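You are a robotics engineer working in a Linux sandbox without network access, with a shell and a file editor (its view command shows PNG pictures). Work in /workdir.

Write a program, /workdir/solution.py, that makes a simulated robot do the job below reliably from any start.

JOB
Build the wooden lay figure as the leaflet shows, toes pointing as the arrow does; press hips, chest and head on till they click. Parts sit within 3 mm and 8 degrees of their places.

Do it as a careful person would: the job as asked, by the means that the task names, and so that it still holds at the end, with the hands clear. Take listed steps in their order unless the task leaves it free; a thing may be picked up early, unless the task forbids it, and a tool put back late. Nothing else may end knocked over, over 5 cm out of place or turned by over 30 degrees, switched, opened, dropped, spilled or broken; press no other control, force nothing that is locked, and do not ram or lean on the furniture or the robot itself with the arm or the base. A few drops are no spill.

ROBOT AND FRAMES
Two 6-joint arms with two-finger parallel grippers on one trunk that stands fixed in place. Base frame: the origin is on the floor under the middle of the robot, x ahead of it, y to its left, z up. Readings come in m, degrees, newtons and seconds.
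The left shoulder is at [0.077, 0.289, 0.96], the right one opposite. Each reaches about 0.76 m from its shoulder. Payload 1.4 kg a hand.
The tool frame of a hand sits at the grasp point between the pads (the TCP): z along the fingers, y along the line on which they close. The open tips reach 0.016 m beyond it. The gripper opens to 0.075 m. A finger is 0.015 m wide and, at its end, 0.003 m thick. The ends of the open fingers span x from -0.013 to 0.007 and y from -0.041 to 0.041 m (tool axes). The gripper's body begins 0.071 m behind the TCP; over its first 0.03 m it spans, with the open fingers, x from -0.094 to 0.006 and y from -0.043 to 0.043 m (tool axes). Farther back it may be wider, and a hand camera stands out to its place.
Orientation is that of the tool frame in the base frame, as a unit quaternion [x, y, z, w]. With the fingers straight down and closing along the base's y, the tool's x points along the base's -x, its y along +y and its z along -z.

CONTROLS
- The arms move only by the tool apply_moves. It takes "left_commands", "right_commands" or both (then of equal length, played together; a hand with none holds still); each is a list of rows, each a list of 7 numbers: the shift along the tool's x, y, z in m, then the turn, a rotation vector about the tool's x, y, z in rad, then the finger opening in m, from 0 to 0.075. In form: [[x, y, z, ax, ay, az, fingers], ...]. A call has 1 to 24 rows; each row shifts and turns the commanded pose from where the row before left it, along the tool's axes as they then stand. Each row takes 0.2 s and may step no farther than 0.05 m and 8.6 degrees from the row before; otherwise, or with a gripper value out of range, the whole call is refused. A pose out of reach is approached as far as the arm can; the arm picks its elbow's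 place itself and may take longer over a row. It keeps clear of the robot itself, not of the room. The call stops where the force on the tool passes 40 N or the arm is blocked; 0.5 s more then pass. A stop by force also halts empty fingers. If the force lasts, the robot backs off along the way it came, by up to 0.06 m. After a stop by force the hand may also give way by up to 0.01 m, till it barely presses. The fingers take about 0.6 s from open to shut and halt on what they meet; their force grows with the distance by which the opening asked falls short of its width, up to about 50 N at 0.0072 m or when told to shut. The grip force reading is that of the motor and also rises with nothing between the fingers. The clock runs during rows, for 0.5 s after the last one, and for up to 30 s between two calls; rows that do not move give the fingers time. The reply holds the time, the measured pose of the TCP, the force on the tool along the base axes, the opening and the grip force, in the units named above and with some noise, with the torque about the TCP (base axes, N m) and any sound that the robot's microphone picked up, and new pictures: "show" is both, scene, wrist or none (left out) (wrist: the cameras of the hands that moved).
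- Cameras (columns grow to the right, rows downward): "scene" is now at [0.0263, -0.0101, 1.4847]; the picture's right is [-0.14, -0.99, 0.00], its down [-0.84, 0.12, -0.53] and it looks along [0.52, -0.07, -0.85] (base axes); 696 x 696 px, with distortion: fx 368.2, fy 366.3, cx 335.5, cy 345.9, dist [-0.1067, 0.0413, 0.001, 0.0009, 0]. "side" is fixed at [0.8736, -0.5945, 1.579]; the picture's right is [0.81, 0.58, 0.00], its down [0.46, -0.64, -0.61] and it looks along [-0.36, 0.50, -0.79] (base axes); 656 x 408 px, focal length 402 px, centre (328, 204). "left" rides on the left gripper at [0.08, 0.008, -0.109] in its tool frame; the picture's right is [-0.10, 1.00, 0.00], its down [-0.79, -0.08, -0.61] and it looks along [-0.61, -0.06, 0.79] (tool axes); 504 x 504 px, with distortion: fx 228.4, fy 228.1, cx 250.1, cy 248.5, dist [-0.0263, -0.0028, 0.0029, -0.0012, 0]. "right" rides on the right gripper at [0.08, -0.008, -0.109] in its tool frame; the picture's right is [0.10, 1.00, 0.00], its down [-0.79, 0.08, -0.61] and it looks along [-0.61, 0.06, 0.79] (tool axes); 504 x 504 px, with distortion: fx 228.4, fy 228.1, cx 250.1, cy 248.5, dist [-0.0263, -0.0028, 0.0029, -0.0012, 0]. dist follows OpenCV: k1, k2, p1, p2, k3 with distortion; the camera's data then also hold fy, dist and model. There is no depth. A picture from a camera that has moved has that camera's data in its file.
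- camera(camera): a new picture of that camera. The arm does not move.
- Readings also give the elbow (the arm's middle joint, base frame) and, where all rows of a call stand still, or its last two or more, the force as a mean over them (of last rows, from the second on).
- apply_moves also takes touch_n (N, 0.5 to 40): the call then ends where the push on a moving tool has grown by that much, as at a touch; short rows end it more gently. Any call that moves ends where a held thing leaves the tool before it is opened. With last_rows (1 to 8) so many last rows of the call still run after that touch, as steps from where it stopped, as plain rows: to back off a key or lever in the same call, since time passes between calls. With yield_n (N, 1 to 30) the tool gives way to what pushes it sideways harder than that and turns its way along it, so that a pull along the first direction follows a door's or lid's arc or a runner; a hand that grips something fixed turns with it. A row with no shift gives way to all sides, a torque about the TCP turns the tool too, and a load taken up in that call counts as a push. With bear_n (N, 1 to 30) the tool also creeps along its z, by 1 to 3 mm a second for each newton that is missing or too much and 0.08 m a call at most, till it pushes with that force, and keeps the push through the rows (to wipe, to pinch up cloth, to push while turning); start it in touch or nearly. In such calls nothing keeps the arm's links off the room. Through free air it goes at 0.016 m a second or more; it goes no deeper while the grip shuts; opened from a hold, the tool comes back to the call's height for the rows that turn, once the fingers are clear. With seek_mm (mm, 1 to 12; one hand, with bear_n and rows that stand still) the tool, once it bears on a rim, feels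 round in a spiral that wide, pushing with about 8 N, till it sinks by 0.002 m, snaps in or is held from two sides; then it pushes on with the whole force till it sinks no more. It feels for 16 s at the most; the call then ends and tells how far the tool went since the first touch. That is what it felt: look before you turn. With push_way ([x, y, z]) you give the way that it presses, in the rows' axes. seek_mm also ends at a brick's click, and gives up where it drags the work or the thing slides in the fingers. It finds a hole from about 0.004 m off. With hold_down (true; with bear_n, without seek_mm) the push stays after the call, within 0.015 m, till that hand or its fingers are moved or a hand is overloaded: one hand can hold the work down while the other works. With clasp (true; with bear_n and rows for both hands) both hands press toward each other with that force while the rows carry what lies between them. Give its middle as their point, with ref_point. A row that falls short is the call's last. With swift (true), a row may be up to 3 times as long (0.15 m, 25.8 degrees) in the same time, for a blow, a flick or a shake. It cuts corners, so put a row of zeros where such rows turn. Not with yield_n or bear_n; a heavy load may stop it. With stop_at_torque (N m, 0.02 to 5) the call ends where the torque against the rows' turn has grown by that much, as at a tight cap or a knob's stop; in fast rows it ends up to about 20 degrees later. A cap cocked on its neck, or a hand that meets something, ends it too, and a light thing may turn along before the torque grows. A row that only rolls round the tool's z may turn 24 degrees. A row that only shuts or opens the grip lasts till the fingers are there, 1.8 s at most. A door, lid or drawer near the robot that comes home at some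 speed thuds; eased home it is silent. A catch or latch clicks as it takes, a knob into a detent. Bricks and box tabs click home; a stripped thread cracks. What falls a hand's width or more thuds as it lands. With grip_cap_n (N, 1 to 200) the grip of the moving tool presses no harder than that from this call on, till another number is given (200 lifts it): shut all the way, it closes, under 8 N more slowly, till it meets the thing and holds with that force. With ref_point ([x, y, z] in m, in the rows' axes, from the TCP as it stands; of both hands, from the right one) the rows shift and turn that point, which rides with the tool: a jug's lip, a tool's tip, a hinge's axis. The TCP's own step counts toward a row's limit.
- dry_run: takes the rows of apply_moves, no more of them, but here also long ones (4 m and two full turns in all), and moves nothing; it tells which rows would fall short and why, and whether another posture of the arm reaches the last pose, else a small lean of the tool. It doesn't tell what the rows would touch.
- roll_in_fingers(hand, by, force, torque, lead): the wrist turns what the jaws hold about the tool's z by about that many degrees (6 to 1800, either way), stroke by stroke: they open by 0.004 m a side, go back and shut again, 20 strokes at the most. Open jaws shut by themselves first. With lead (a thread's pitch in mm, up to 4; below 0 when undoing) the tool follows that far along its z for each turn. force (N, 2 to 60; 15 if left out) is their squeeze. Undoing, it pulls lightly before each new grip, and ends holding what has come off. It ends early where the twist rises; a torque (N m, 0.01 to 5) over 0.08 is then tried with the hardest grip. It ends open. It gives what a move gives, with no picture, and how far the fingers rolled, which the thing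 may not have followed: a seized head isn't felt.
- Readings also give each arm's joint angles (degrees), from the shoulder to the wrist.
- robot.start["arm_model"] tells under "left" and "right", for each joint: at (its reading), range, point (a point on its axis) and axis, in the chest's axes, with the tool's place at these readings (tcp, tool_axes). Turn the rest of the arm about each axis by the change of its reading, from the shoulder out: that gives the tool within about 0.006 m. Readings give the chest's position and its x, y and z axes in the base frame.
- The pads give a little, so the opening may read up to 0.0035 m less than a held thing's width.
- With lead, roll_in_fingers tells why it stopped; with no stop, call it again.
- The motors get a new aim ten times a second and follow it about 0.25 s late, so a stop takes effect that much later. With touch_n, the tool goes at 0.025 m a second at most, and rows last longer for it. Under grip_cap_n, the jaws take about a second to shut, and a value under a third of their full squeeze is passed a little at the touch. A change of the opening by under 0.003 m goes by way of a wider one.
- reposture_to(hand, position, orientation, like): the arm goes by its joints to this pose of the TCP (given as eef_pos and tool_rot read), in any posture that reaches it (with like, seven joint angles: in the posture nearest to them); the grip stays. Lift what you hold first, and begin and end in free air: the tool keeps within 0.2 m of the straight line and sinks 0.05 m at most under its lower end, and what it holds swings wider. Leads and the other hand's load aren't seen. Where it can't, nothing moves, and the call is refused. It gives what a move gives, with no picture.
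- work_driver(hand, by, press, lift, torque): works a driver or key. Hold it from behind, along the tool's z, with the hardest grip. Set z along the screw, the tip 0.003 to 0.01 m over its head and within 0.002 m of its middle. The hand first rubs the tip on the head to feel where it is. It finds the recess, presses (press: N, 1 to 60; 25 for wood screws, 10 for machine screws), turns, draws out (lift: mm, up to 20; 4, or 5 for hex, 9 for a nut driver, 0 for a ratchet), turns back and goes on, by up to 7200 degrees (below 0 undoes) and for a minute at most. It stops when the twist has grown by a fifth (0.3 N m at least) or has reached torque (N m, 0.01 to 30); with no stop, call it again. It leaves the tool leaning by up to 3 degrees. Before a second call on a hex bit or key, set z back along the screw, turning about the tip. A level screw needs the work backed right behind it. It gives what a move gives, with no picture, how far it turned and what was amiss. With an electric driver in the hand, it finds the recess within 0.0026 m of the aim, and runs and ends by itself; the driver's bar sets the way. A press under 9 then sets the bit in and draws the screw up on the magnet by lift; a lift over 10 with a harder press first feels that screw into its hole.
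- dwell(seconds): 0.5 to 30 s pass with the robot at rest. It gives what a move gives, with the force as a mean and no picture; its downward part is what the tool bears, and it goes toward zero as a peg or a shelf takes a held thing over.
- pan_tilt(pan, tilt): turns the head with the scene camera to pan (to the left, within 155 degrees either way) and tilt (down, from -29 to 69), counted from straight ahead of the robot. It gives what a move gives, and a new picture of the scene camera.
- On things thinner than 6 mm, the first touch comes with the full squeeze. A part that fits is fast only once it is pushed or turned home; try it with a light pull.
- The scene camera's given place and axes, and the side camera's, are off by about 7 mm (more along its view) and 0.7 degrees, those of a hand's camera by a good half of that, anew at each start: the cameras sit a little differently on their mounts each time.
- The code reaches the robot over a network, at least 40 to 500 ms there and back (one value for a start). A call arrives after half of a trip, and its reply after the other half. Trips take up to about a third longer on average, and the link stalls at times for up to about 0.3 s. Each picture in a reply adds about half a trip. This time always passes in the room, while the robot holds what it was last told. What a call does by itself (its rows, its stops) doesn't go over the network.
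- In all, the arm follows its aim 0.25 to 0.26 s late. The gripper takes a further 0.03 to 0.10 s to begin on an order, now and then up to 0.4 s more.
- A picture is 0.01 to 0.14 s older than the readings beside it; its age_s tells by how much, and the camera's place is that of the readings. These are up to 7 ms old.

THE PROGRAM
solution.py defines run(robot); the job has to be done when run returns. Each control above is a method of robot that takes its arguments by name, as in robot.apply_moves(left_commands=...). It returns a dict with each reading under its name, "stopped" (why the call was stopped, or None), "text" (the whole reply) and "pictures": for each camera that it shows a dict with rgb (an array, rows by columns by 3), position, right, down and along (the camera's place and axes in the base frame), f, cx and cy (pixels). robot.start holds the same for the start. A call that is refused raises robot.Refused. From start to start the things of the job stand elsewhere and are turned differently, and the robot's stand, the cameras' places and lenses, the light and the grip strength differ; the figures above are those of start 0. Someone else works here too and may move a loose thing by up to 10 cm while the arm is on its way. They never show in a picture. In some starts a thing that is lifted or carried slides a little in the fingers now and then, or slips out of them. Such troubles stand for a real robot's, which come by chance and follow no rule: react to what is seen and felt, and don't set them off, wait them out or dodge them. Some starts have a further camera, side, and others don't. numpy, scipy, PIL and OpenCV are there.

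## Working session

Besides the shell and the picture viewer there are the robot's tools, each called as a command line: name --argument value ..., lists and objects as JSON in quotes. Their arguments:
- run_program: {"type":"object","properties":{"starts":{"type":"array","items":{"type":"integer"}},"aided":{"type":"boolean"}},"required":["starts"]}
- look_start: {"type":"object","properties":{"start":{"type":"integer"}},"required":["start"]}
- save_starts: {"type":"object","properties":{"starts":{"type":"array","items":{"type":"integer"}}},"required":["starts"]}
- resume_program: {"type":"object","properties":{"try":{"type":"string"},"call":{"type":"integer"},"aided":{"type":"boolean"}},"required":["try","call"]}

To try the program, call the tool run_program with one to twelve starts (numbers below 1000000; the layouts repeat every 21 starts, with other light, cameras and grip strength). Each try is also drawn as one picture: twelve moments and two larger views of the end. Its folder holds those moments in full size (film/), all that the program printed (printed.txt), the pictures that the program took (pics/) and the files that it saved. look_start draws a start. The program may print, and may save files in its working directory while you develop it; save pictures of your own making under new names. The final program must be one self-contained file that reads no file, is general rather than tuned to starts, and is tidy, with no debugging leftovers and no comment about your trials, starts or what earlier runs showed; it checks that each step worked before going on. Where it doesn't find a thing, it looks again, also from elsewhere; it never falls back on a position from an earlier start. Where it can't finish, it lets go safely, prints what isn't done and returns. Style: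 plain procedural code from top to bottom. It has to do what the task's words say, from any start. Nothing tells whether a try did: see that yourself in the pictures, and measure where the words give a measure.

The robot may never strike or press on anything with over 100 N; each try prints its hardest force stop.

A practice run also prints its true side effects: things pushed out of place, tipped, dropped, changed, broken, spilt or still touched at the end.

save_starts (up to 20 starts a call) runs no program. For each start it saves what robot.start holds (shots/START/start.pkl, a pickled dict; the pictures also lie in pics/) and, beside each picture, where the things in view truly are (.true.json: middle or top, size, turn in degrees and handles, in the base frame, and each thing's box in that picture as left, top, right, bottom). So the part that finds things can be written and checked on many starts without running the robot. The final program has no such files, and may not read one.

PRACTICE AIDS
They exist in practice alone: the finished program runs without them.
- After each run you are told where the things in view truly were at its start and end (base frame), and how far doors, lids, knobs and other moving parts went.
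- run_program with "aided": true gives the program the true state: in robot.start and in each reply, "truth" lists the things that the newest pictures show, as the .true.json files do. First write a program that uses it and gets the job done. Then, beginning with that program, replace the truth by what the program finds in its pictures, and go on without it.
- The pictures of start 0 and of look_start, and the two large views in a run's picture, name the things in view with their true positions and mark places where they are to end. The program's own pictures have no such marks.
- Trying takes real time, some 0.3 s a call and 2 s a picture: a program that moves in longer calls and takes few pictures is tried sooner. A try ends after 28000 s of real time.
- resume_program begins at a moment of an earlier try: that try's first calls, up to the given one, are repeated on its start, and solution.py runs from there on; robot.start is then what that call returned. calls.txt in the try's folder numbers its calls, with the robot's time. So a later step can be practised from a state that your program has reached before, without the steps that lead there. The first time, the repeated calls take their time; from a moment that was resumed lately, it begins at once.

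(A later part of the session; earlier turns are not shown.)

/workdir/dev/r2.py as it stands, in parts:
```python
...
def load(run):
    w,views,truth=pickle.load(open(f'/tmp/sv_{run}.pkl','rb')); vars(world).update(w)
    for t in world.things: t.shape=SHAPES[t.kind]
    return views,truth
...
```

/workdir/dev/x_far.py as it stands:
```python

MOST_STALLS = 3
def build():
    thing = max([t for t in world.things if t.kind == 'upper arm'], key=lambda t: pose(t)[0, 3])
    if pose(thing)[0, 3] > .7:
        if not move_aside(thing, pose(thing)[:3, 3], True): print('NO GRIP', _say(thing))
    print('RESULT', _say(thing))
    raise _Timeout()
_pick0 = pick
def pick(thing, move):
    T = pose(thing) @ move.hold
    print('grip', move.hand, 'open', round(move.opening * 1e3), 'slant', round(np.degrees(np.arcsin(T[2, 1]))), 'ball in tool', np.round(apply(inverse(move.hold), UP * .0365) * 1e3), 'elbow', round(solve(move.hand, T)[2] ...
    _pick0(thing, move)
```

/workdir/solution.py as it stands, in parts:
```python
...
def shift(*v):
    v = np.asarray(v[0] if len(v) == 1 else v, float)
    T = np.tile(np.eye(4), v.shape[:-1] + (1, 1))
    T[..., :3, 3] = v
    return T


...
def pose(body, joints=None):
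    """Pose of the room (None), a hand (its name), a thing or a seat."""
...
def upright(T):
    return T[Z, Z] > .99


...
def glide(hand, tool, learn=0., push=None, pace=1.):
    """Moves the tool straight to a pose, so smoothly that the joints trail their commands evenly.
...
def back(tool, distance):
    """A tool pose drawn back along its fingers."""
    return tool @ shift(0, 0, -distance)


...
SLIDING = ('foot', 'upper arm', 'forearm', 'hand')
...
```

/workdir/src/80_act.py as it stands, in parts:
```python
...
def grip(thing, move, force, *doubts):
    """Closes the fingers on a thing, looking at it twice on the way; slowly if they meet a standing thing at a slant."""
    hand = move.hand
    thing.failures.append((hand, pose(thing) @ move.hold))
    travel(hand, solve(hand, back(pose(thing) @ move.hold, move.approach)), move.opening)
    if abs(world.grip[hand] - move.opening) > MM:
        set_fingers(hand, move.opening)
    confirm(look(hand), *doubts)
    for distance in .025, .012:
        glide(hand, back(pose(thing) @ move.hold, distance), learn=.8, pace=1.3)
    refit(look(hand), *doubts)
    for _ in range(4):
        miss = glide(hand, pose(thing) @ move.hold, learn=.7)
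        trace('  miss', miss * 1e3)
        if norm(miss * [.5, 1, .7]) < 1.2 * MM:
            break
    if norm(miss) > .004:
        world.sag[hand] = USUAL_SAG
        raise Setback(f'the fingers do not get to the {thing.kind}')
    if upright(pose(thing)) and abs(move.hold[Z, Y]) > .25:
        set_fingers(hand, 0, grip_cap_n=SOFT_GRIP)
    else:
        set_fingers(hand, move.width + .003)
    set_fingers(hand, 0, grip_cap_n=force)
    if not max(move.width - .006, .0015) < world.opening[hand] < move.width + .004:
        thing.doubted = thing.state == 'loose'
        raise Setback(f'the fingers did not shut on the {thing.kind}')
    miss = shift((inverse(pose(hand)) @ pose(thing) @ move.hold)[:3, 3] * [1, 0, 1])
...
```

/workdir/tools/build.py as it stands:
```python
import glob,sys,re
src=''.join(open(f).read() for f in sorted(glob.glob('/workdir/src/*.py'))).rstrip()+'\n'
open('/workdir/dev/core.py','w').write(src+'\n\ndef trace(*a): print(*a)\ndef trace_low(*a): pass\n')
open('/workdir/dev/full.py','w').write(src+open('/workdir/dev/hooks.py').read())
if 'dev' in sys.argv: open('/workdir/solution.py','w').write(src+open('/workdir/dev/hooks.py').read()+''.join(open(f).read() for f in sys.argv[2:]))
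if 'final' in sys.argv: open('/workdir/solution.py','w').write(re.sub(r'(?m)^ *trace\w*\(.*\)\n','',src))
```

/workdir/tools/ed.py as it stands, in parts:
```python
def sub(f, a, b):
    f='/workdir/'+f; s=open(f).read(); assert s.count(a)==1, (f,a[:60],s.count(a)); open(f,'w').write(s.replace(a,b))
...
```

run_program --starts '[226,247,268,289,310,331]' --aided true

```text
start 226: the program ran to its end; ended at 309 s after 124 calls; force stops 0; side effects: none; picture: runs/040_start226/film.png
truly, at the start (base frame, m): figure stand middle [0.443, 0.004, 0.82], turned -34.0 degrees; waist ball middle [0.504, -0.155, 0.746], turned -30.0 degrees; wooden foot middle [0.198, 0.12, 0.745], turned 152.0 degrees; wooden shin middle [0.473, 0.2, 0.763], turned 28.0 degrees; knee ball middle [0.527, 0.124, 0.746], turned 30.0 degrees; wooden thigh middle [0.224, 0.074, 0.766], turned -70.0 degrees; wooden upper arm middle [0.622, -0.195, 0.76], turned -114.0 degrees; wooden forearm middle [0.545, -0.036, 0.756], turned 71.0 degrees; wooden hand middle [0.49, -0.196, 0.753], turned 163.0 degrees; wooden foot middle [0.378, 0.095, 0.745], turned 98.0 degrees; wooden shin middle [0.389, 0.21, 0.763], turned 44.0 degrees; knee ball middle [0.572, 0.14, 0.746], turned -157.0 degrees; wooden thigh middle [0.301, 0.025, 0.766], turned 126.0 degrees; wooden upper arm middle [0.77, -0.111, 0.76], turned -57.0 degrees; wooden forearm middle [0.631, -0.274, 0.756], turned -39.0 degrees; wooden hand middle [0.566, -0.156, 0.753], turned 101.0 degrees
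truly, at the end (base frame, m): figure stand middle [0.443, 0.004, 0.82], turned -34.0 degrees; waist ball middle [0.504, -0.155, 0.746], turned -30.0 degrees; wooden foot middle [0.198, 0.12, 0.745], turned 152.0 degrees; wooden shin middle [0.473, 0.2, 0.763], turned 28.0 degrees; knee ball middle [0.527, 0.124, 0.746], turned 30.0 degrees; wooden thigh middle [0.224, 0.074, 0.766], turned -70.0 degrees; wooden upper arm middle [0.622, -0.195, 0.76], turned -114.0 degrees; wooden forearm middle [0.545, -0.036, 0.756], turned 71.0 degrees; wooden hand middle [0.49, -0.196, 0.753], turned 163.0 degrees; wooden foot middle [0.378, 0.095, 0.745], turned 98.0 degrees; wooden shin middle [0.389, 0.21, 0.763], turned 44.0 degrees; knee ball middle [0.572, 0.14, 0.746], turned -157.0 degrees; wooden thigh middle [0.301, 0.025, 0.766], turned 126.0 degrees; wooden upper arm middle [0.326, 0.266, 0.746], turned 2.0 degrees; wooden forearm middle [0.631, -0.274, 0.756], turned -39.0 degrees; wooden hand middle [0.566, -0.156, 0.753], turned 101.0 degrees
grip right open 40 slant -30 ball in tool [0. 0. 7.] elbow 22
Setback: the fingers do not get to the upper arm
grip right open 40 slant 45 ball in tool [0. 0. 7.] elbow 33
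Setback: the upper arm is not where it should be
RESULT upper arm@[0.629, -0.188, 0.739] lean0
EXC _Timeout()

start 247: the program ran to its end; ended at 192 s after 80 calls; force stops 0; side effects: none; picture: runs/040_start247/film.png
truly, at the start (base frame, m): figure stand middle [0.443, 0.004, 0.82], turned -34.0 degrees; waist ball middle [0.504, -0.155, 0.746], turned -30.0 degrees; wooden foot middle [0.198, 0.12, 0.745], turned 152.0 degrees; wooden shin middle [0.473, 0.2, 0.763], turned 28.0 degrees; knee ball middle [0.527, 0.124, 0.746], turned 30.0 degrees; wooden thigh middle [0.224, 0.074, 0.766], turned -70.0 degrees; wooden upper arm middle [0.622, -0.195, 0.76], turned -114.0 degrees; wooden forearm middle [0.545, -0.036, 0.756], turned 71.0 degrees; wooden hand middle [0.49, -0.196, 0.753], turned 163.0 degrees; wooden foot middle [0.378, 0.095, 0.745], turned 98.0 degrees; wooden shin middle [0.389, 0.21, 0.763], turned 44.0 degrees; knee ball middle [0.572, 0.14, 0.746], turned -157.0 degrees; wooden thigh middle [0.301, 0.025, 0.766], turned 126.0 degrees; wooden upper arm middle [0.77, -0.111, 0.76], turned -57.0 degrees; wooden forearm middle [0.631, -0.274, 0.756], turned -39.0 degrees; wooden hand middle [0.566, -0.156, 0.753], turned 101.0 degrees
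truly, at the end (base frame, m): figure stand middle [0.443, 0.004, 0.82], turned -34.0 degrees; waist ball middle [0.504, -0.155, 0.746], turned -30.0 degrees; wooden foot middle [0.198, 0.12, 0.745], turned 152.0 degrees; wooden shin middle [0.473, 0.2, 0.763], turned 28.0 degrees; knee ball middle [0.527, 0.124, 0.746], turned 30.0 degrees; wooden thigh middle [0.224, 0.074, 0.766], turned -70.0 degrees; wooden upper arm middle [0.622, -0.195, 0.76], turned -114.0 degrees; wooden forearm middle [0.545, -0.036, 0.756], turned 71.0 degrees; wooden hand middle [0.49, -0.196, 0.753], turned 163.0 degrees; wooden foot middle [0.378, 0.095, 0.745], turned 98.0 degrees; wooden shin middle [0.389, 0.21, 0.763], turned 44.0 degrees; knee ball middle [0.572, 0.14, 0.746], turned -157.0 degrees; wooden thigh middle [0.301, 0.025, 0.766], turned 126.0 degrees; wooden upper arm middle [0.535, -0.108, 0.76], turned 171.0 degrees; wooden hand middle [0.566, -0.156, 0.753], turned 101.0 degrees; hip block middle [0.6, -0.112, 0.767], turned -35.0 degrees
grip right open 40 slant -37 ball in tool [0. 0. 7.] elbow 30
Setback: the fingers did not shut on the upper arm
grip right open 40 slant -1 ball in tool [ 4. -0. 16.] elbow 35
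RESULT upper arm@[0.541, -0.098, 0.739] lean0
EXC _Timeout()

start 268: the program ran to its end; ended at 202 s after 84 calls; force stops 0; side effects: none; picture: runs/040_start268/film.png
truly, at the start (base frame, m): figure stand middle [0.443, 0.004, 0.82], turned -34.0 degrees; waist ball middle [0.504, -0.155, 0.746], turned -30.0 degrees; wooden foot middle [0.198, 0.12, 0.745], turned 152.0 degrees; knee ball middle [0.527, 0.124, 0.746], turned 30.0 degrees; wooden thigh middle [0.224, 0.074, 0.766], turned -70.0 degrees; wooden upper arm middle [0.622, -0.195, 0.76], turned -114.0 degrees; wooden forearm middle [0.545, -0.036, 0.756], turned 71.0 degrees; wooden hand middle [0.49, -0.196, 0.753], turned 163.0 degrees; wooden foot middle [0.378, 0.095, 0.745], turned 98.0 degrees; wooden shin middle [0.389, 0.21, 0.763], turned 44.0 degrees; knee ball middle [0.572, 0.14, 0.746], turned -157.0 degrees; wooden thigh middle [0.301, 0.025, 0.766], turned 126.0 degrees; wooden upper arm middle [0.77, -0.111, 0.76], turned -57.0 degrees; wooden forearm middle [0.631, -0.274, 0.756], turned -39.0 degrees; wooden hand middle [0.566, -0.156, 0.753], turned 101.0 degrees; hip block middle [0.6, -0.112, 0.767], turned -35.0 degrees
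truly, at the end (base frame, m): figure stand middle [0.443, 0.004, 0.82], turned -34.0 degrees; waist ball middle [0.504, -0.155, 0.746], turned -30.0 degrees; wooden foot middle [0.198, 0.12, 0.745], turned 152.0 degrees; wooden shin middle [0.473, 0.2, 0.763], turned 28.0 degrees; knee ball middle [0.571, 0.041, 0.746], turned 31.0 degrees; wooden thigh middle [0.224, 0.074, 0.766], turned -70.0 degrees; wooden upper arm middle [0.622, -0.195, 0.76], turned -114.0 degrees; wooden forearm middle [0.545, -0.036, 0.756], turned 71.0 degrees; wooden hand middle [0.49, -0.196, 0.753], turned 163.0 degrees; wooden foot middle [0.378, 0.095, 0.745], turned 98.0 degrees; wooden shin middle [0.389, 0.21, 0.763], turned 44.0 degrees; knee ball middle [0.572, 0.14, 0.746], turned -157.0 degrees; wooden thigh middle [0.301, 0.025, 0.766], turned 126.0 degrees; wooden upper arm middle [0.343, 0.277, 0.76], turned -4.0 degrees; wooden forearm middle [0.631, -0.274, 0.756], turned -39.0 degrees; wooden hand middle [0.566, -0.156, 0.753], turned 101.0 degrees
grip right open 40 slant -37 ball in tool [0. 0. 7.] elbow 34
RESULT upper arm@[0.341, 0.28, 0.739] lean0
EXC _Timeout()

start 289: the program ran to its end; ended at 263 s after 118 calls; force stops 0; side effects: none; picture: runs/040_start289/film.png
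truly, at the start (base frame, m): figure stand middle [0.443, 0.004, 0.82], turned -34.0 degrees; waist ball middle [0.504, -0.155, 0.746], turned -30.0 degrees; wooden foot middle [0.198, 0.12, 0.745], turned 152.0 degrees; wooden shin middle [0.473, 0.2, 0.763], turned 28.0 degrees; knee ball middle [0.527, 0.124, 0.746], turned 30.0 degrees; wooden thigh middle [0.224, 0.074, 0.766], turned -70.0 degrees; wooden upper arm middle [0.622, -0.195, 0.76], turned -114.0 degrees; wooden forearm middle [0.545, -0.036, 0.756], turned 71.0 degrees; wooden hand middle [0.49, -0.196, 0.753], turned 163.0 degrees; wooden foot middle [0.378, 0.095, 0.745], turned 98.0 degrees; wooden shin middle [0.389, 0.21, 0.763], turned 44.0 degrees; knee ball middle [0.572, 0.14, 0.746], turned -157.0 degrees; wooden thigh middle [0.301, 0.025, 0.766], turned 126.0 degrees; wooden upper arm middle [0.77, -0.111, 0.76], turned -57.0 degrees; wooden forearm middle [0.631, -0.274, 0.756], turned -39.0 degrees; wooden hand middle [0.566, -0.156, 0.753], turned 101.0 degrees
truly, at the end (base frame, m): figure stand middle [0.443, 0.004, 0.82], turned -34.0 degrees; waist ball middle [0.504, -0.155, 0.746], turned -30.0 degrees; wooden foot middle [0.198, 0.12, 0.745], turned 152.0 degrees; wooden shin middle [0.473, 0.2, 0.763], turned 28.0 degrees; knee ball middle [0.527, 0.124, 0.746], turned 30.0 degrees; wooden thigh middle [0.224, 0.074, 0.766], turned -70.0 degrees; wooden upper arm middle [0.622, -0.195, 0.76], turned -114.0 degrees; wooden forearm middle [0.545, -0.036, 0.756], turned 71.0 degrees; wooden hand middle [0.49, -0.196, 0.753], turned 163.0 degrees; wooden foot middle [0.378, 0.095, 0.745], turned 98.0 degrees; wooden shin middle [0.389, 0.21, 0.763], turned 44.0 degrees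; knee ball middle [0.572, 0.14, 0.746], turned -157.0 degrees; wooden thigh middle [0.301, 0.025, 0.766], turned 126.0 degrees; wooden upper arm middle [0.767, -0.116, 0.746], turned -80.0 degrees; wooden forearm middle [0.631, -0.274, 0.756], turned -39.0 degrees; wooden hand middle [0.566, -0.156, 0.753], turned 101.0 degrees
grip right open 40 slant -37 ball in tool [0. 0. 7.] elbow 29
Setback: the fingers did not shut on the upper arm
grip right open 28 slant -15 ball in tool [ 4. -0. 16.] elbow 30
Setback: the fingers did not shut on the upper arm
NO GRIP upper arm@[0.794, -0.101, 0.748] lean93
RESULT upper arm@[0.794, -0.101, 0.748] lean93
EXC _Timeout()

start 310: the program ran to its end; ended at 291 s after 118 calls; force stops 0; side effects: none; picture: runs/040_start310/film.png
truly, at the start (base frame, m): figure stand middle [0.443, 0.004, 0.82], turned -34.0 degrees; waist ball middle [0.504, -0.155, 0.746], turned -30.0 degrees; wooden foot middle [0.198, 0.12, 0.745], turned 152.0 degrees; wooden shin middle [0.473, 0.2, 0.763], turned 28.0 degrees; knee ball middle [0.527, 0.124, 0.746], turned 30.0 degrees; wooden thigh middle [0.224, 0.074, 0.766], turned -70.0 degrees; wooden upper arm middle [0.622, -0.195, 0.76], turned -114.0 degrees; wooden forearm middle [0.545, -0.036, 0.756], turned 71.0 degrees; wooden hand middle [0.49, -0.196, 0.753], turned 163.0 degrees; wooden foot middle [0.378, 0.095, 0.745], turned 98.0 degrees; wooden shin middle [0.389, 0.21, 0.763], turned 44.0 degrees; knee ball middle [0.572, 0.14, 0.746], turned -157.0 degrees; wooden thigh middle [0.301, 0.025, 0.766], turned 126.0 degrees; wooden upper arm middle [0.77, -0.111, 0.76], turned -57.0 degrees; wooden forearm middle [0.631, -0.274, 0.756], turned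 -39.0 degrees; wooden hand middle [0.566, -0.156, 0.753], turned 101.0 degrees
truly, at the end (base frame, m): figure stand middle [0.443, 0.004, 0.82], turned -34.0 degrees; waist ball middle [0.504, -0.155, 0.746], turned -30.0 degrees; wooden foot middle [0.198, 0.12, 0.745], turned 152.0 degrees; wooden shin middle [0.473, 0.2, 0.763], turned 28.0 degrees; knee ball middle [0.527, 0.125, 0.746], turned 30.0 degrees; wooden thigh middle [0.224, 0.074, 0.766], turned -70.0 degrees; wooden upper arm middle [0.622, -0.195, 0.76], turned -114.0 degrees; wooden forearm middle [0.545, -0.036, 0.756], turned 71.0 degrees; wooden hand middle [0.49, -0.196, 0.753], turned 163.0 degrees; wooden foot middle [0.378, 0.095, 0.745], turned 98.0 degrees; wooden shin middle [0.389, 0.21, 0.763], turned 44.0 degrees; knee ball middle [0.572, 0.14, 0.746], turned -157.0 degrees; wooden thigh middle [0.301, 0.025, 0.766], turned 126.0 degrees; wooden upper arm middle [0.769, -0.146, 0.746], turned -164.0 degrees; wooden forearm middle [0.631, -0.274, 0.756], turned -39.0 degrees; wooden hand middle [0.566, -0.156, 0.753], turned 101.0 degrees
grip right open 40 slant -37 ball in tool [0. 0. 7.] elbow 32
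Setback: the fingers did not shut on the upper arm
grip right open 40 slant 0 ball in tool [ 2.  0. 12.] elbow 34
Setback: the fingers did not shut on the upper arm
NO GRIP upper arm@[0.783, -0.157, 0.747] lean89
RESULT upper arm@[0.783, -0.157, 0.747] lean89
EXC _Timeout()

start 331: the program ran to its end; ended at 159 s after 68 calls; force stops 0; side effects: none; picture: runs/040_start331/film.png
truly, at the start (base frame, m): figure stand middle [0.443, 0.004, 0.82], turned -34.0 degrees; waist ball middle [0.504, -0.155, 0.746], turned -30.0 degrees; wooden foot middle [0.198, 0.12, 0.745], turned 152.0 degrees; wooden shin middle [0.473, 0.2, 0.763], turned 28.0 degrees; knee ball middle [0.527, 0.125, 0.746], turned 30.0 degrees; wooden thigh middle [0.224, 0.074, 0.766], turned -70.0 degrees; wooden upper arm middle [0.622, -0.195, 0.76], turned -114.0 degrees; wooden forearm middle [0.545, -0.036, 0.756], turned 71.0 degrees; wooden hand middle [0.49, -0.196, 0.753], turned 163.0 degrees; wooden foot middle [0.378, 0.095, 0.745], turned 98.0 degrees; wooden shin middle [0.389, 0.21, 0.763], turned 44.0 degrees; knee ball middle [0.572, 0.14, 0.746], turned -157.0 degrees; wooden thigh middle [0.301, 0.025, 0.766], turned 126.0 degrees; wooden upper arm middle [0.77, -0.111, 0.76], turned -57.0 degrees; wooden forearm middle [0.631, -0.274, 0.756], turned -39.0 degrees; wooden hand middle [0.566, -0.156, 0.753], turned 101.0 degrees
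truly, at the end (base frame, m): figure stand middle [0.443, 0.004, 0.82], turned -34.0 degrees; waist ball middle [0.504, -0.155, 0.746], turned -30.0 degrees; wooden foot middle [0.198, 0.12, 0.745], turned 152.0 degrees; wooden shin middle [0.473, 0.2, 0.763], turned 28.0 degrees; knee ball middle [0.527, 0.125, 0.746], turned 30.0 degrees; wooden thigh middle [0.224, 0.074, 0.766], turned -70.0 degrees; wooden upper arm middle [0.622, -0.195, 0.76], turned -114.0 degrees; wooden forearm middle [0.545, -0.036, 0.756], turned 71.0 degrees; wooden hand middle [0.49, -0.196, 0.753], turned 163.0 degrees; wooden foot middle [0.378, 0.095, 0.745], turned 98.0 degrees; wooden shin middle [0.389, 0.21, 0.763], turned 44.0 degrees; knee ball middle [0.572, 0.14, 0.746], turned -157.0 degrees; wooden thigh middle [0.301, 0.025, 0.766], turned 126.0 degrees; wooden upper arm middle [0.573, -0.208, 0.76], turned -74.0 degrees; wooden forearm middle [0.631, -0.274, 0.756], turned -39.0 degrees; wooden hand middle [0.566, -0.156, 0.753], turned 101.0 degrees
grip right open 40 slant -37 ball in tool [0. 0. 7.] elbow 31
RESULT upper arm@[0.579, -0.201, 0.739] lean0
EXC _Timeout()
```

```bash
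cd /workdir; for s in 247 289 310 268; do echo == $s; grep -E "pick|miss|fit r|SETBACK|upper arm@" runs/040_start$s/log/trace.txt | grep -v "^.*stand@" | cut -c1-130 | head -22; done; python - <<'E'
import sys,glob,os,pickle,cv2,numpy as np
rows=[]
for s in (247,289,310,268):
    fs=sorted(glob.glob(f'runs/040_start{s}/log/*_pick.snap')); n0=int(os.path.basename(fs[0])[:4])
    ims=[f for f in sorted(glob.glob(f'runs/040_start{s}/log/*_right.jpg')) if int(os.path.basename(f)[:4])>n0][:3]
    print(s,n0,[os.path.basename(f) for f in ims])
    out=[]
    for n in range(n0+1,n0+16):
        try: name,kw,e=pickle.load(open(f'runs/040_start{s}/log/{n:04d}.pkl','rb'))
        except: break
        if 'right_commands' in kw: out.append(f"{n}:{kw['right_commands'][-1][6]*1e3:.0f}>{e['right_opening']*1e3:.1f}/{e['right_finger_force']:.0f}")
    print(' '.join(out))
    rows.append(np.vstack([cv2.resize(cv2.imread(f)[280:620,210:550],(380,380)) for f in ims[1:3]]))
cv2.imwrite('view/far.png',np.hstack(rows))
E
```

```text
== 247
[  44    105s cpu  27] pick upper arm@[0.776, -0.098, 0.739] lean0 right cost 7.0 tilt 66 REST
[  46    115s cpu  28]     fit r upper arm 58/1.00
[  49    121s cpu  28]     fit r upper arm 64/1.00
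[  50    124s cpu  28]     miss [-1.54 -1.9  -0.02]
[  51    125s cpu  28]     miss [-0.39 -1.02  0.04]
[  53    129s cpu  28]   SETBACK the fingers did not shut on the upper arm
[  63    151s cpu  32] pick upper arm@[0.773, -0.116, 0.748] lean93 right cost 13.2 tilt 41 REST
[  65    160s cpu  32]     fit r upper arm 25/1.00
[  68    165s cpu  32]     fit r upper arm 24/0.96
[  69    168s cpu  33]     miss [-0.66 -0.23  0.02]
[  73    175s cpu  33]     fit r upper arm 4/1.00 open 12.9
[  73    175s cpu  33] put_down upper arm@[0.768, -0.116, 0.767] lean91 
[  75    182s cpu  33]     fit r upper arm 4/1.00 open 12.9
[  80    192s cpu  33]     fit r upper arm 24/1.00
== 289
[  44     99s cpu  27] pick upper arm@[0.776, -0.099, 0.739] lean0 right cost 7.0 tilt 66 REST
[  46    110s cpu  27]     fit r upper arm 61/1.00
[  49    115s cpu  27]     fit r upper arm 64/1.00
[  50    118s cpu  27]     miss [-0.29  0.4  -0.69]
[  52    122s cpu  27]   SETBACK the fingers did not shut on the upper arm
[  62    142s cpu  31] pick upper arm@[0.774, -0.113, 0.748] lean93 right cost 13.3 tilt 41 REST
[  64    151s cpu  32]     fit r upper arm 27/1.00
[  67    157s cpu  32]     fit r upper arm 25/0.88
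[  68    159s cpu  32]     miss [-1.78  0.06 -0.59]
[  70    162s cpu  32]   SETBACK the fingers did not shut on the upper arm
== 310
[  44    109s cpu  27] pick upper arm@[0.777, -0.103, 0.739] lean0 right cost 6.8 tilt 66 REST
[  46    120s cpu  27]     fit r upper arm 57/1.00
[  49    127s cpu  27]     fit r upper arm 61/1.00
[  50    130s cpu  27]     miss [-1.31 -0.62  0.63]
[  52    134s cpu  27]   SETBACK the fingers did not shut on the upper arm
[  62    156s cpu  33] pick upper arm@[0.758, -0.117, 0.748] lean93 right cost 9.9 tilt 45 REST
[  64    167s cpu  33]     fit r upper arm 7/0.86
[  67    172s cpu  33]     fit r upper arm 15/0.80
[  68    175s cpu  33]     miss [-0.71 -0.18 -1.1 ]
[  70    180s cpu  33]   SETBACK the fingers did not shut on the upper arm
== 268
[  65    151s cpu  35] pick upper arm@[0.775, -0.102, 0.739] lean0 right cost 6.7 tilt 66 REST
[  68    167s cpu  35]     fit r upper arm 58/1.00
[  71    173s cpu  36]     fit r upper arm 67/1.00
[  72    176s cpu  36]     miss [-0.62 -1.04  0.73]
[  76    184s cpu  36]     fit r upper arm 67/0.87 open 13.8
[  76    184s cpu  36] put_down upper arm@[0.787, -0.114, 0.763] lean22 
[  79    192s cpu  36]     fit r upper arm 62/0.98 open 13.8
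[  84    202s cpu  36]     fit r upper arm 60/1.00
247 44 ['0046_right.jpg', '0049_right.jpg', '0065_right.jpg']
45:40>39.9/0 46:40>39.9/0 47:40>39.9/0 48:40>39.9/0 49:40>39.9/0 50:40>39.9/0 51:40>39.9/0 52:0>0.0/0 53:0>0.0/0 54:15>15.4/0 55:15>15.4/0 56:75>75.3/0 57:75>75.3/0 58:75>75.3/0 59:75>75.3/0
289 44 ['0046_right.jpg', '0049_right.jpg', '0064_right.jpg']
45:40>39.8/0 46:40>39.8/0 47:40>39.8/0 48:40>39.8/0 49:40>39.8/0 50:40>39.8/0 51:0>0.0/0 52:0>0.0/0 53:15>15.0/0 54:15>15.0/0 55:75>74.2/0 56:75>74.2/0 57:75>74.2/0 58:75>74.2/0 59:75>74.2/0
310 44 ['0046_right.jpg', '0049_right.jpg', '0064_right.jpg']
45:40>40.1/0 46:40>40.1/0 47:40>40.1/0 48:40>40.1/0 49:40>40.1/0 50:40>40.1/0 51:0>0.0/2 52:0>0.0/2 53:15>15.2/0 54:15>15.2/0 55:75>75.1/0 56:75>75.1/0 57:75>75.1/0 58:75>75.1/0 59:75>75.1/0
268 65 ['0068_right.jpg', '0071_right.jpg', '0076_right.jpg']
67:40>40.1/0 68:40>40.1/0 69:40>40.1/0 70:40>40.1/0 71:40>40.1/0 72:40>40.1/0 73:0>14.0/7 74:0>13.8/9 75:0>13.8/9 76:0>13.8/9 77:0>13.8/9 78:0>13.8/9 79:0>13.8/10 80:0>13.8/9
```

View /workdir/view/far.png

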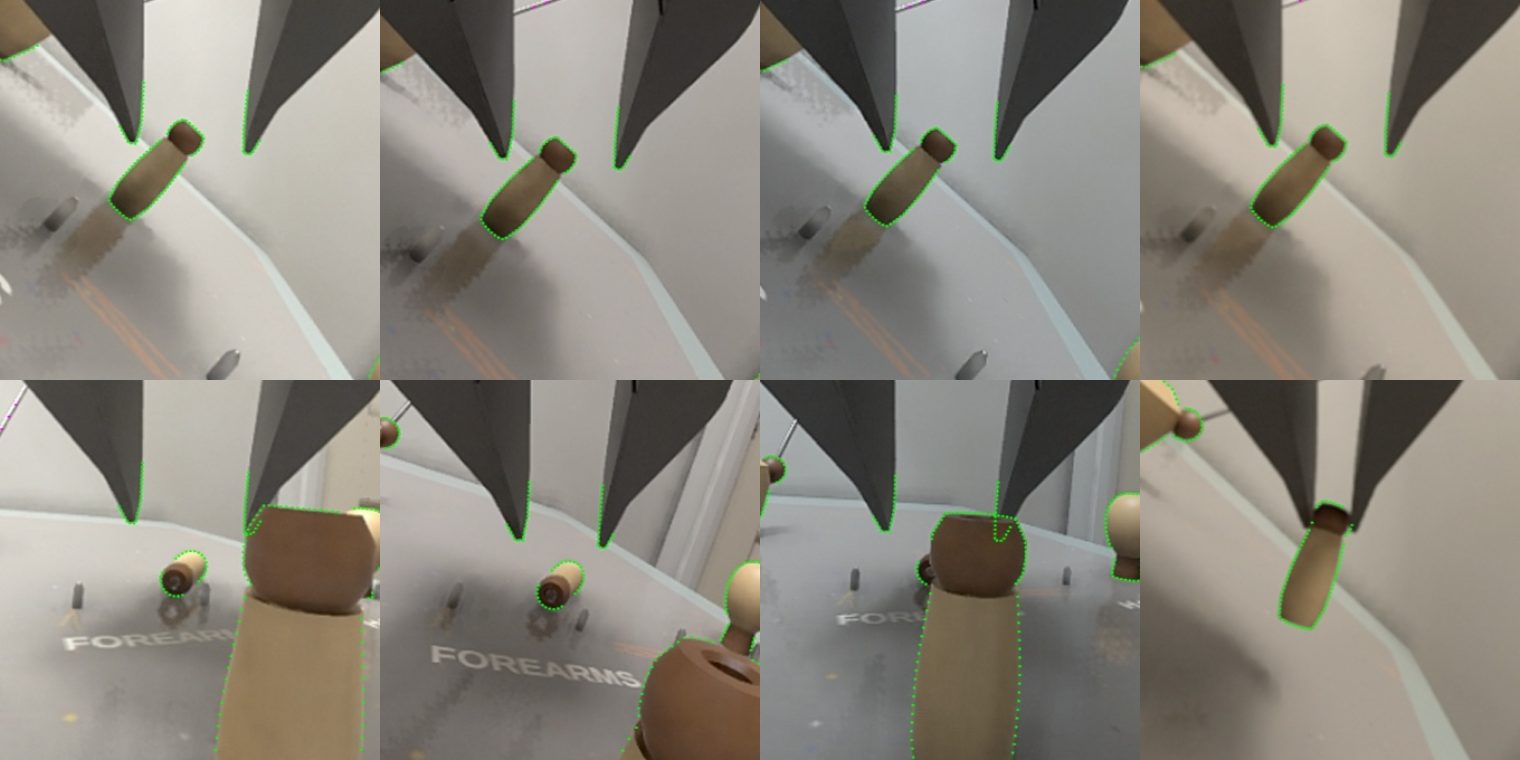

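```bash
cd /workdir && python - <<'E'
import sys; sys.path.insert(0,'tools')
from ed import *
sub('src/80_act.py','''    """Closes the fingers on a thing, looking at it twice on the way; slowly if they meet a standing thing at a slant."""
    hand = move.hand
''','''    """Closes the fingers on a thing, looking at it twice on the way; slowly if they meet a standing thing at a slant.
    The lower finger would then knock over a slim part that is gripped by its top, so the upper one is set nearer."""
    hand, slant = move.hand, move.hold[Z, Y] * upright(pose(thing))
    room = ((move.opening - move.width) / 2 - .005) * (thing.kind in SLIDING and move.hold[Z, 3] > 2 * move.width)
    aim = move.hold @ shift(0, -np.sign(slant) * min(.011 * abs(slant), max(room, 0)), 0)
''')
sub('src/80_act.py','''        glide(hand, back(pose(thing) @ move.hold, distance), learn=.8, pace=1.3)''','''        glide(hand, back(pose(thing) @ aim, distance), learn=.8, pace=1.3)''')
sub('src/80_act.py','''        miss = glide(hand, pose(thing) @ move.hold, learn=.7)''','''        miss = glide(hand, pose(thing) @ aim, learn=.7)''')
sub('src/80_act.py','''    if upright(pose(thing)) and abs(move.hold[Z, Y]) > .25:''','''    if abs(slant) > .25:''')
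E
sed -i 's/^MOST_STALLS = 3/MOST_STALLS = 2/' dev/x_far.py; python tools/build.py dev dev/x_far.py && python -m py_compile solution.py
```

```text
(no output)
```

run_program --starts '[247,289,310,352]' --aided true

```text
start 247: the program ran to its end; ended at 179 s after 77 calls; force stops 0; side effects: none; picture: runs/041_start247/film.png
truly, at the start (base frame, m): figure stand middle [0.443, 0.004, 0.82], turned -34.0 degrees; waist ball middle [0.504, -0.155, 0.746], turned -30.0 degrees; wooden foot middle [0.198, 0.12, 0.745], turned 152.0 degrees; wooden shin middle [0.473, 0.2, 0.763], turned 28.0 degrees; knee ball middle [0.527, 0.124, 0.746], turned 30.0 degrees; wooden thigh middle [0.224, 0.074, 0.766], turned -70.0 degrees; wooden upper arm middle [0.622, -0.195, 0.76], turned -114.0 degrees; wooden forearm middle [0.545, -0.036, 0.756], turned 71.0 degrees; wooden hand middle [0.49, -0.196, 0.753], turned 163.0 degrees; wooden foot middle [0.378, 0.095, 0.745], turned 98.0 degrees; wooden shin middle [0.389, 0.21, 0.763], turned 44.0 degrees; knee ball middle [0.572, 0.14, 0.746], turned -157.0 degrees; wooden thigh middle [0.301, 0.025, 0.766], turned 126.0 degrees; wooden upper arm middle [0.77, -0.111, 0.76], turned -57.0 degrees; wooden forearm middle [0.631, -0.274, 0.756], turned -39.0 degrees; wooden hand middle [0.566, -0.156, 0.753], turned 101.0 degrees
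truly, at the end (base frame, m): figure stand middle [0.443, 0.004, 0.82], turned -34.0 degrees; waist ball middle [0.504, -0.155, 0.746], turned -30.0 degrees; wooden foot middle [0.198, 0.12, 0.745], turned 152.0 degrees; wooden shin middle [0.473, 0.2, 0.763], turned 28.0 degrees; knee ball middle [0.527, 0.124, 0.746], turned 30.0 degrees; wooden thigh middle [0.224, 0.074, 0.766], turned -70.0 degrees; wooden upper arm middle [0.622, -0.195, 0.76], turned -114.0 degrees; wooden forearm middle [0.545, -0.036, 0.756], turned 71.0 degrees; wooden hand middle [0.49, -0.196, 0.753], turned 163.0 degrees; wooden foot middle [0.378, 0.095, 0.745], turned 98.0 degrees; wooden shin middle [0.389, 0.21, 0.763], turned 44.0 degrees; knee ball middle [0.572, 0.14, 0.746], turned -157.0 degrees; wooden thigh middle [0.301, 0.025, 0.766], turned 126.0 degrees; wooden upper arm middle [0.349, 0.263, 0.746], turned -43.0 degrees; wooden forearm middle [0.631, -0.274, 0.756], turned -39.0 degrees; wooden hand middle [0.566, -0.156, 0.753], turned 101.0 degrees
grip right open 40 slant -37 ball in tool [0. 0. 7.] elbow 30
Setback: the upper arm is not where it should be
RESULT upper arm@[0.629, -0.183, 0.739] lean0
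EXC _Timeout()

start 289: the program ran to its end; ended at 170 s after 78 calls; force stops 0; side effects: none; picture: runs/041_start289/film.png
truly, at the start (base frame, m): figure stand middle [0.443, 0.004, 0.82], turned -34.0 degrees; waist ball middle [0.504, -0.155, 0.746], turned -30.0 degrees; wooden foot middle [0.198, 0.12, 0.745], turned 152.0 degrees; wooden shin middle [0.473, 0.2, 0.763], turned 28.0 degrees; knee ball middle [0.527, 0.124, 0.746], turned 30.0 degrees; wooden thigh middle [0.224, 0.074, 0.766], turned -70.0 degrees; wooden upper arm middle [0.622, -0.195, 0.76], turned -114.0 degrees; wooden forearm middle [0.545, -0.036, 0.756], turned 71.0 degrees; wooden hand middle [0.49, -0.196, 0.753], turned 163.0 degrees; wooden foot middle [0.378, 0.095, 0.745], turned 98.0 degrees; wooden shin middle [0.389, 0.21, 0.763], turned 44.0 degrees; knee ball middle [0.572, 0.14, 0.746], turned -157.0 degrees; wooden thigh middle [0.301, 0.025, 0.766], turned 126.0 degrees; wooden upper arm middle [0.77, -0.111, 0.76], turned -57.0 degrees; wooden forearm middle [0.631, -0.274, 0.756], turned -39.0 degrees; wooden hand middle [0.566, -0.156, 0.753], turned 101.0 degrees
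truly, at the end (base frame, m): figure stand middle [0.394, -0.012, 0.82], turned -34.0 degrees; waist ball middle [0.504, -0.155, 0.746], turned -30.0 degrees; wooden foot middle [0.198, 0.12, 0.745], turned 152.0 degrees; wooden shin middle [0.473, 0.2, 0.763], turned 28.0 degrees; knee ball middle [0.527, 0.124, 0.746], turned 30.0 degrees; wooden thigh middle [0.224, 0.074, 0.766], turned -70.0 degrees; wooden upper arm middle [0.622, -0.195, 0.76], turned -114.0 degrees; wooden forearm middle [0.545, -0.036, 0.756], turned 71.0 degrees; wooden hand middle [0.49, -0.196, 0.753], turned 163.0 degrees; wooden foot middle [0.378, 0.095, 0.745], turned 98.0 degrees; wooden shin middle [0.389, 0.21, 0.763], turned 44.0 degrees; knee ball middle [0.572, 0.14, 0.746], turned -157.0 degrees; wooden thigh middle [0.301, 0.025, 0.766], turned 126.0 degrees; wooden upper arm middle [0.563, -0.216, 0.746], turned -150.0 degrees; wooden forearm middle [0.631, -0.274, 0.756], turned -39.0 degrees; wooden hand middle [0.566, -0.156, 0.753], turned 101.0 degrees
grip right open 40 slant -37 ball in tool [0. 0. 7.] elbow 31
Setback: the upper arm is not where it should be
RESULT upper arm@[0.628, -0.186, 0.739] lean0
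EXC _Timeout()

start 310: the program ran to its end; ended at 160 s after 64 calls; force stops 0; side effects: none; picture: runs/041_start310/film.png
truly, at the start (base frame, m): figure stand middle [0.443, 0.004, 0.82], turned -34.0 degrees; waist ball middle [0.504, -0.155, 0.746], turned -30.0 degrees; wooden foot middle [0.198, 0.12, 0.745], turned 152.0 degrees; wooden shin middle [0.473, 0.2, 0.763], turned 28.0 degrees; knee ball middle [0.527, 0.124, 0.746], turned 30.0 degrees; wooden thigh middle [0.224, 0.074, 0.766], turned -70.0 degrees; wooden upper arm middle [0.622, -0.195, 0.76], turned -114.0 degrees; wooden forearm middle [0.545, -0.036, 0.756], turned 71.0 degrees; wooden hand middle [0.49, -0.196, 0.753], turned 163.0 degrees; wooden foot middle [0.378, 0.095, 0.745], turned 98.0 degrees; wooden shin middle [0.389, 0.21, 0.763], turned 44.0 degrees; knee ball middle [0.572, 0.14, 0.746], turned -157.0 degrees; wooden thigh middle [0.301, 0.025, 0.766], turned 126.0 degrees; wooden upper arm middle [0.77, -0.111, 0.76], turned -57.0 degrees; wooden forearm middle [0.631, -0.274, 0.756], turned -39.0 degrees; wooden hand middle [0.566, -0.156, 0.753], turned 101.0 degrees
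truly, at the end (base frame, m): figure stand middle [0.443, 0.004, 0.82], turned -34.0 degrees; waist ball middle [0.504, -0.155, 0.746], turned -30.0 degrees; wooden foot middle [0.198, 0.12, 0.745], turned 152.0 degrees; wooden shin middle [0.473, 0.2, 0.763], turned 28.0 degrees; knee ball middle [0.527, 0.124, 0.746], turned 30.0 degrees; wooden thigh middle [0.224, 0.074, 0.766], turned -70.0 degrees; wooden upper arm middle [0.622, -0.195, 0.76], turned -114.0 degrees; wooden forearm middle [0.545, -0.036, 0.756], turned 71.0 degrees; wooden hand middle [0.49, -0.196, 0.753], turned 163.0 degrees; wooden foot middle [0.378, 0.095, 0.745], turned 98.0 degrees; wooden shin middle [0.389, 0.21, 0.763], turned 44.0 degrees; knee ball middle [0.572, 0.14, 0.746], turned -157.0 degrees; wooden thigh middle [0.301, 0.025, 0.766], turned 126.0 degrees; wooden upper arm middle [0.342, 0.279, 0.76], turned -35.0 degrees; wooden forearm middle [0.631, -0.274, 0.756], turned -39.0 degrees; wooden hand middle [0.566, -0.156, 0.753], turned 101.0 degrees
grip right open 40 slant -37 ball in tool [0. 0. 7.] elbow 32
RESULT upper arm@[0.341, 0.282, 0.739] lean0
EXC _Timeout()

start 352: the program ran to its end; ended at 189 s after 70 calls; force stops 0; side effects: none; picture: runs/041_start352/film.png
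truly, at the start (base frame, m): figure stand middle [0.443, 0.004, 0.82], turned -34.0 degrees; waist ball middle [0.504, -0.155, 0.746], turned -30.0 degrees; wooden foot middle [0.198, 0.12, 0.745], turned 152.0 degrees; wooden shin middle [0.473, 0.2, 0.763], turned 28.0 degrees; knee ball middle [0.527, 0.124, 0.746], turned 30.0 degrees; wooden thigh middle [0.224, 0.074, 0.766], turned -70.0 degrees; wooden upper arm middle [0.622, -0.195, 0.76], turned -114.0 degrees; wooden forearm middle [0.545, -0.036, 0.756], turned 71.0 degrees; wooden hand middle [0.49, -0.196, 0.753], turned 163.0 degrees; wooden foot middle [0.378, 0.095, 0.745], turned 98.0 degrees; wooden shin middle [0.389, 0.21, 0.763], turned 44.0 degrees; knee ball middle [0.572, 0.14, 0.746], turned -157.0 degrees; wooden thigh middle [0.301, 0.025, 0.766], turned 126.0 degrees; wooden upper arm middle [0.77, -0.111, 0.76], turned -57.0 degrees; wooden forearm middle [0.631, -0.274, 0.756], turned -39.0 degrees; wooden hand middle [0.566, -0.156, 0.753], turned 101.0 degrees
truly, at the end (base frame, m): figure stand middle [0.443, 0.004, 0.82], turned -34.0 degrees; waist ball middle [0.504, -0.155, 0.746], turned -30.0 degrees; wooden foot middle [0.198, 0.12, 0.745], turned 152.0 degrees; wooden shin middle [0.473, 0.2, 0.763], turned 28.0 degrees; knee ball middle [0.527, 0.124, 0.746], turned 30.0 degrees; wooden thigh middle [0.224, 0.074, 0.766], turned -70.0 degrees; wooden upper arm middle [0.622, -0.195, 0.76], turned -114.0 degrees; wooden forearm middle [0.545, -0.036, 0.756], turned 71.0 degrees; wooden hand middle [0.49, -0.196, 0.753], turned 163.0 degrees; wooden foot middle [0.378, 0.095, 0.745], turned 98.0 degrees; wooden shin middle [0.389, 0.21, 0.763], turned 44.0 degrees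; knee ball middle [0.572, 0.14, 0.746], turned -157.0 degrees; wooden thigh middle [0.301, 0.025, 0.766], turned 126.0 degrees; wooden upper arm middle [0.35, 0.296, 0.746], turned 79.0 degrees; wooden forearm middle [0.631, -0.274, 0.756], turned -39.0 degrees; wooden hand middle [0.566, -0.156, 0.753], turned 101.0 degrees
grip right open 40 slant -37 ball in tool [0. 0. 7.] elbow 33
Setback: the upper arm is not where it should be
RESULT upper arm@[0.629, -0.186, 0.739] lean0
EXC _Timeout()
```

```bash
cd /workdir && python tools/build.py final && python -m py_compile solution.py && cp solution.py /tmp/solution_v13.py && rm -rf /tmp/src_v13 && cp -r src /tmp/src_v13 && diff /tmp/solution_v12.py solution.py | grep '^>' | cut -c1-150; grep -c "trace\|pickle\|truth" solution.py
```

```text
> FINE_TILTS, ROLLS = np.r_[-180:180:4, 50:70:4, 51:60:2] * DEG, np.array([-45, -37, -30, -18, -9, 0, 9, 18, 30, 37, 45]) * DEG
>     tight: the grips for a thing that lies awkwardly, which leave less room, may be rolled, or go from end to end.
>     A rolled grip turns the thing as it shuts, so it should reach well round it, for which it may open wider."""
>     tilts, rolls, spares, approach = (FINE_TILTS, ROLLS, (.014, .026), .03) if tight else (TILTS, [0], [SPARE], APPROACH)
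>         cost = .5 * pad ** 2 + 5 * abs(roll) * (1 + pad) + .1 * abs(point[Y])
>         grips += [Record(index=i, width=width * MM, opening=min(width * MM + spare, WIDEST), approach=approach, holds=holds,
>                          cost=cost, makeshift=i >= len(shape.grips)) for spare in spares]
>     """Closes the fingers on a thing, looking at it twice on the way; slowly if they meet a standing thing at a slant.
>     The lower finger would then knock over a slim part that is gripped by its top, so the upper one is set nearer."""
>     hand, slant = move.hand, move.hold[Z, Y] * upright(pose(thing))
>     room = ((move.opening - move.width) / 2 - .005) * (thing.kind in SLIDING and move.hold[Z, 3] > 2 * move.width)
>     aim = move.hold @ shift(0, -np.sign(slant) * min(.011 * abs(slant), max(room, 0)), 0)
>         glide(hand, back(pose(thing) @ aim, distance), learn=.8, pace=1.3)
>         miss = glide(hand, pose(thing) @ aim, learn=.7)
>     if abs(slant) > .25:
>         set_fingers(hand, 0, grip_cap_n=SOFT_GRIP)
>     else:
>         set_fingers(hand, move.width + .003)
>     """Takes a hand clear of what it was working on. A part that is well on its rod is left there;
>     one that is off it gets a single lift, which the arm may be too short for."""
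>             if norm(where[:2]) > .008 or where[Z] > step.length + MM:
>                 thing.step = None
0
```

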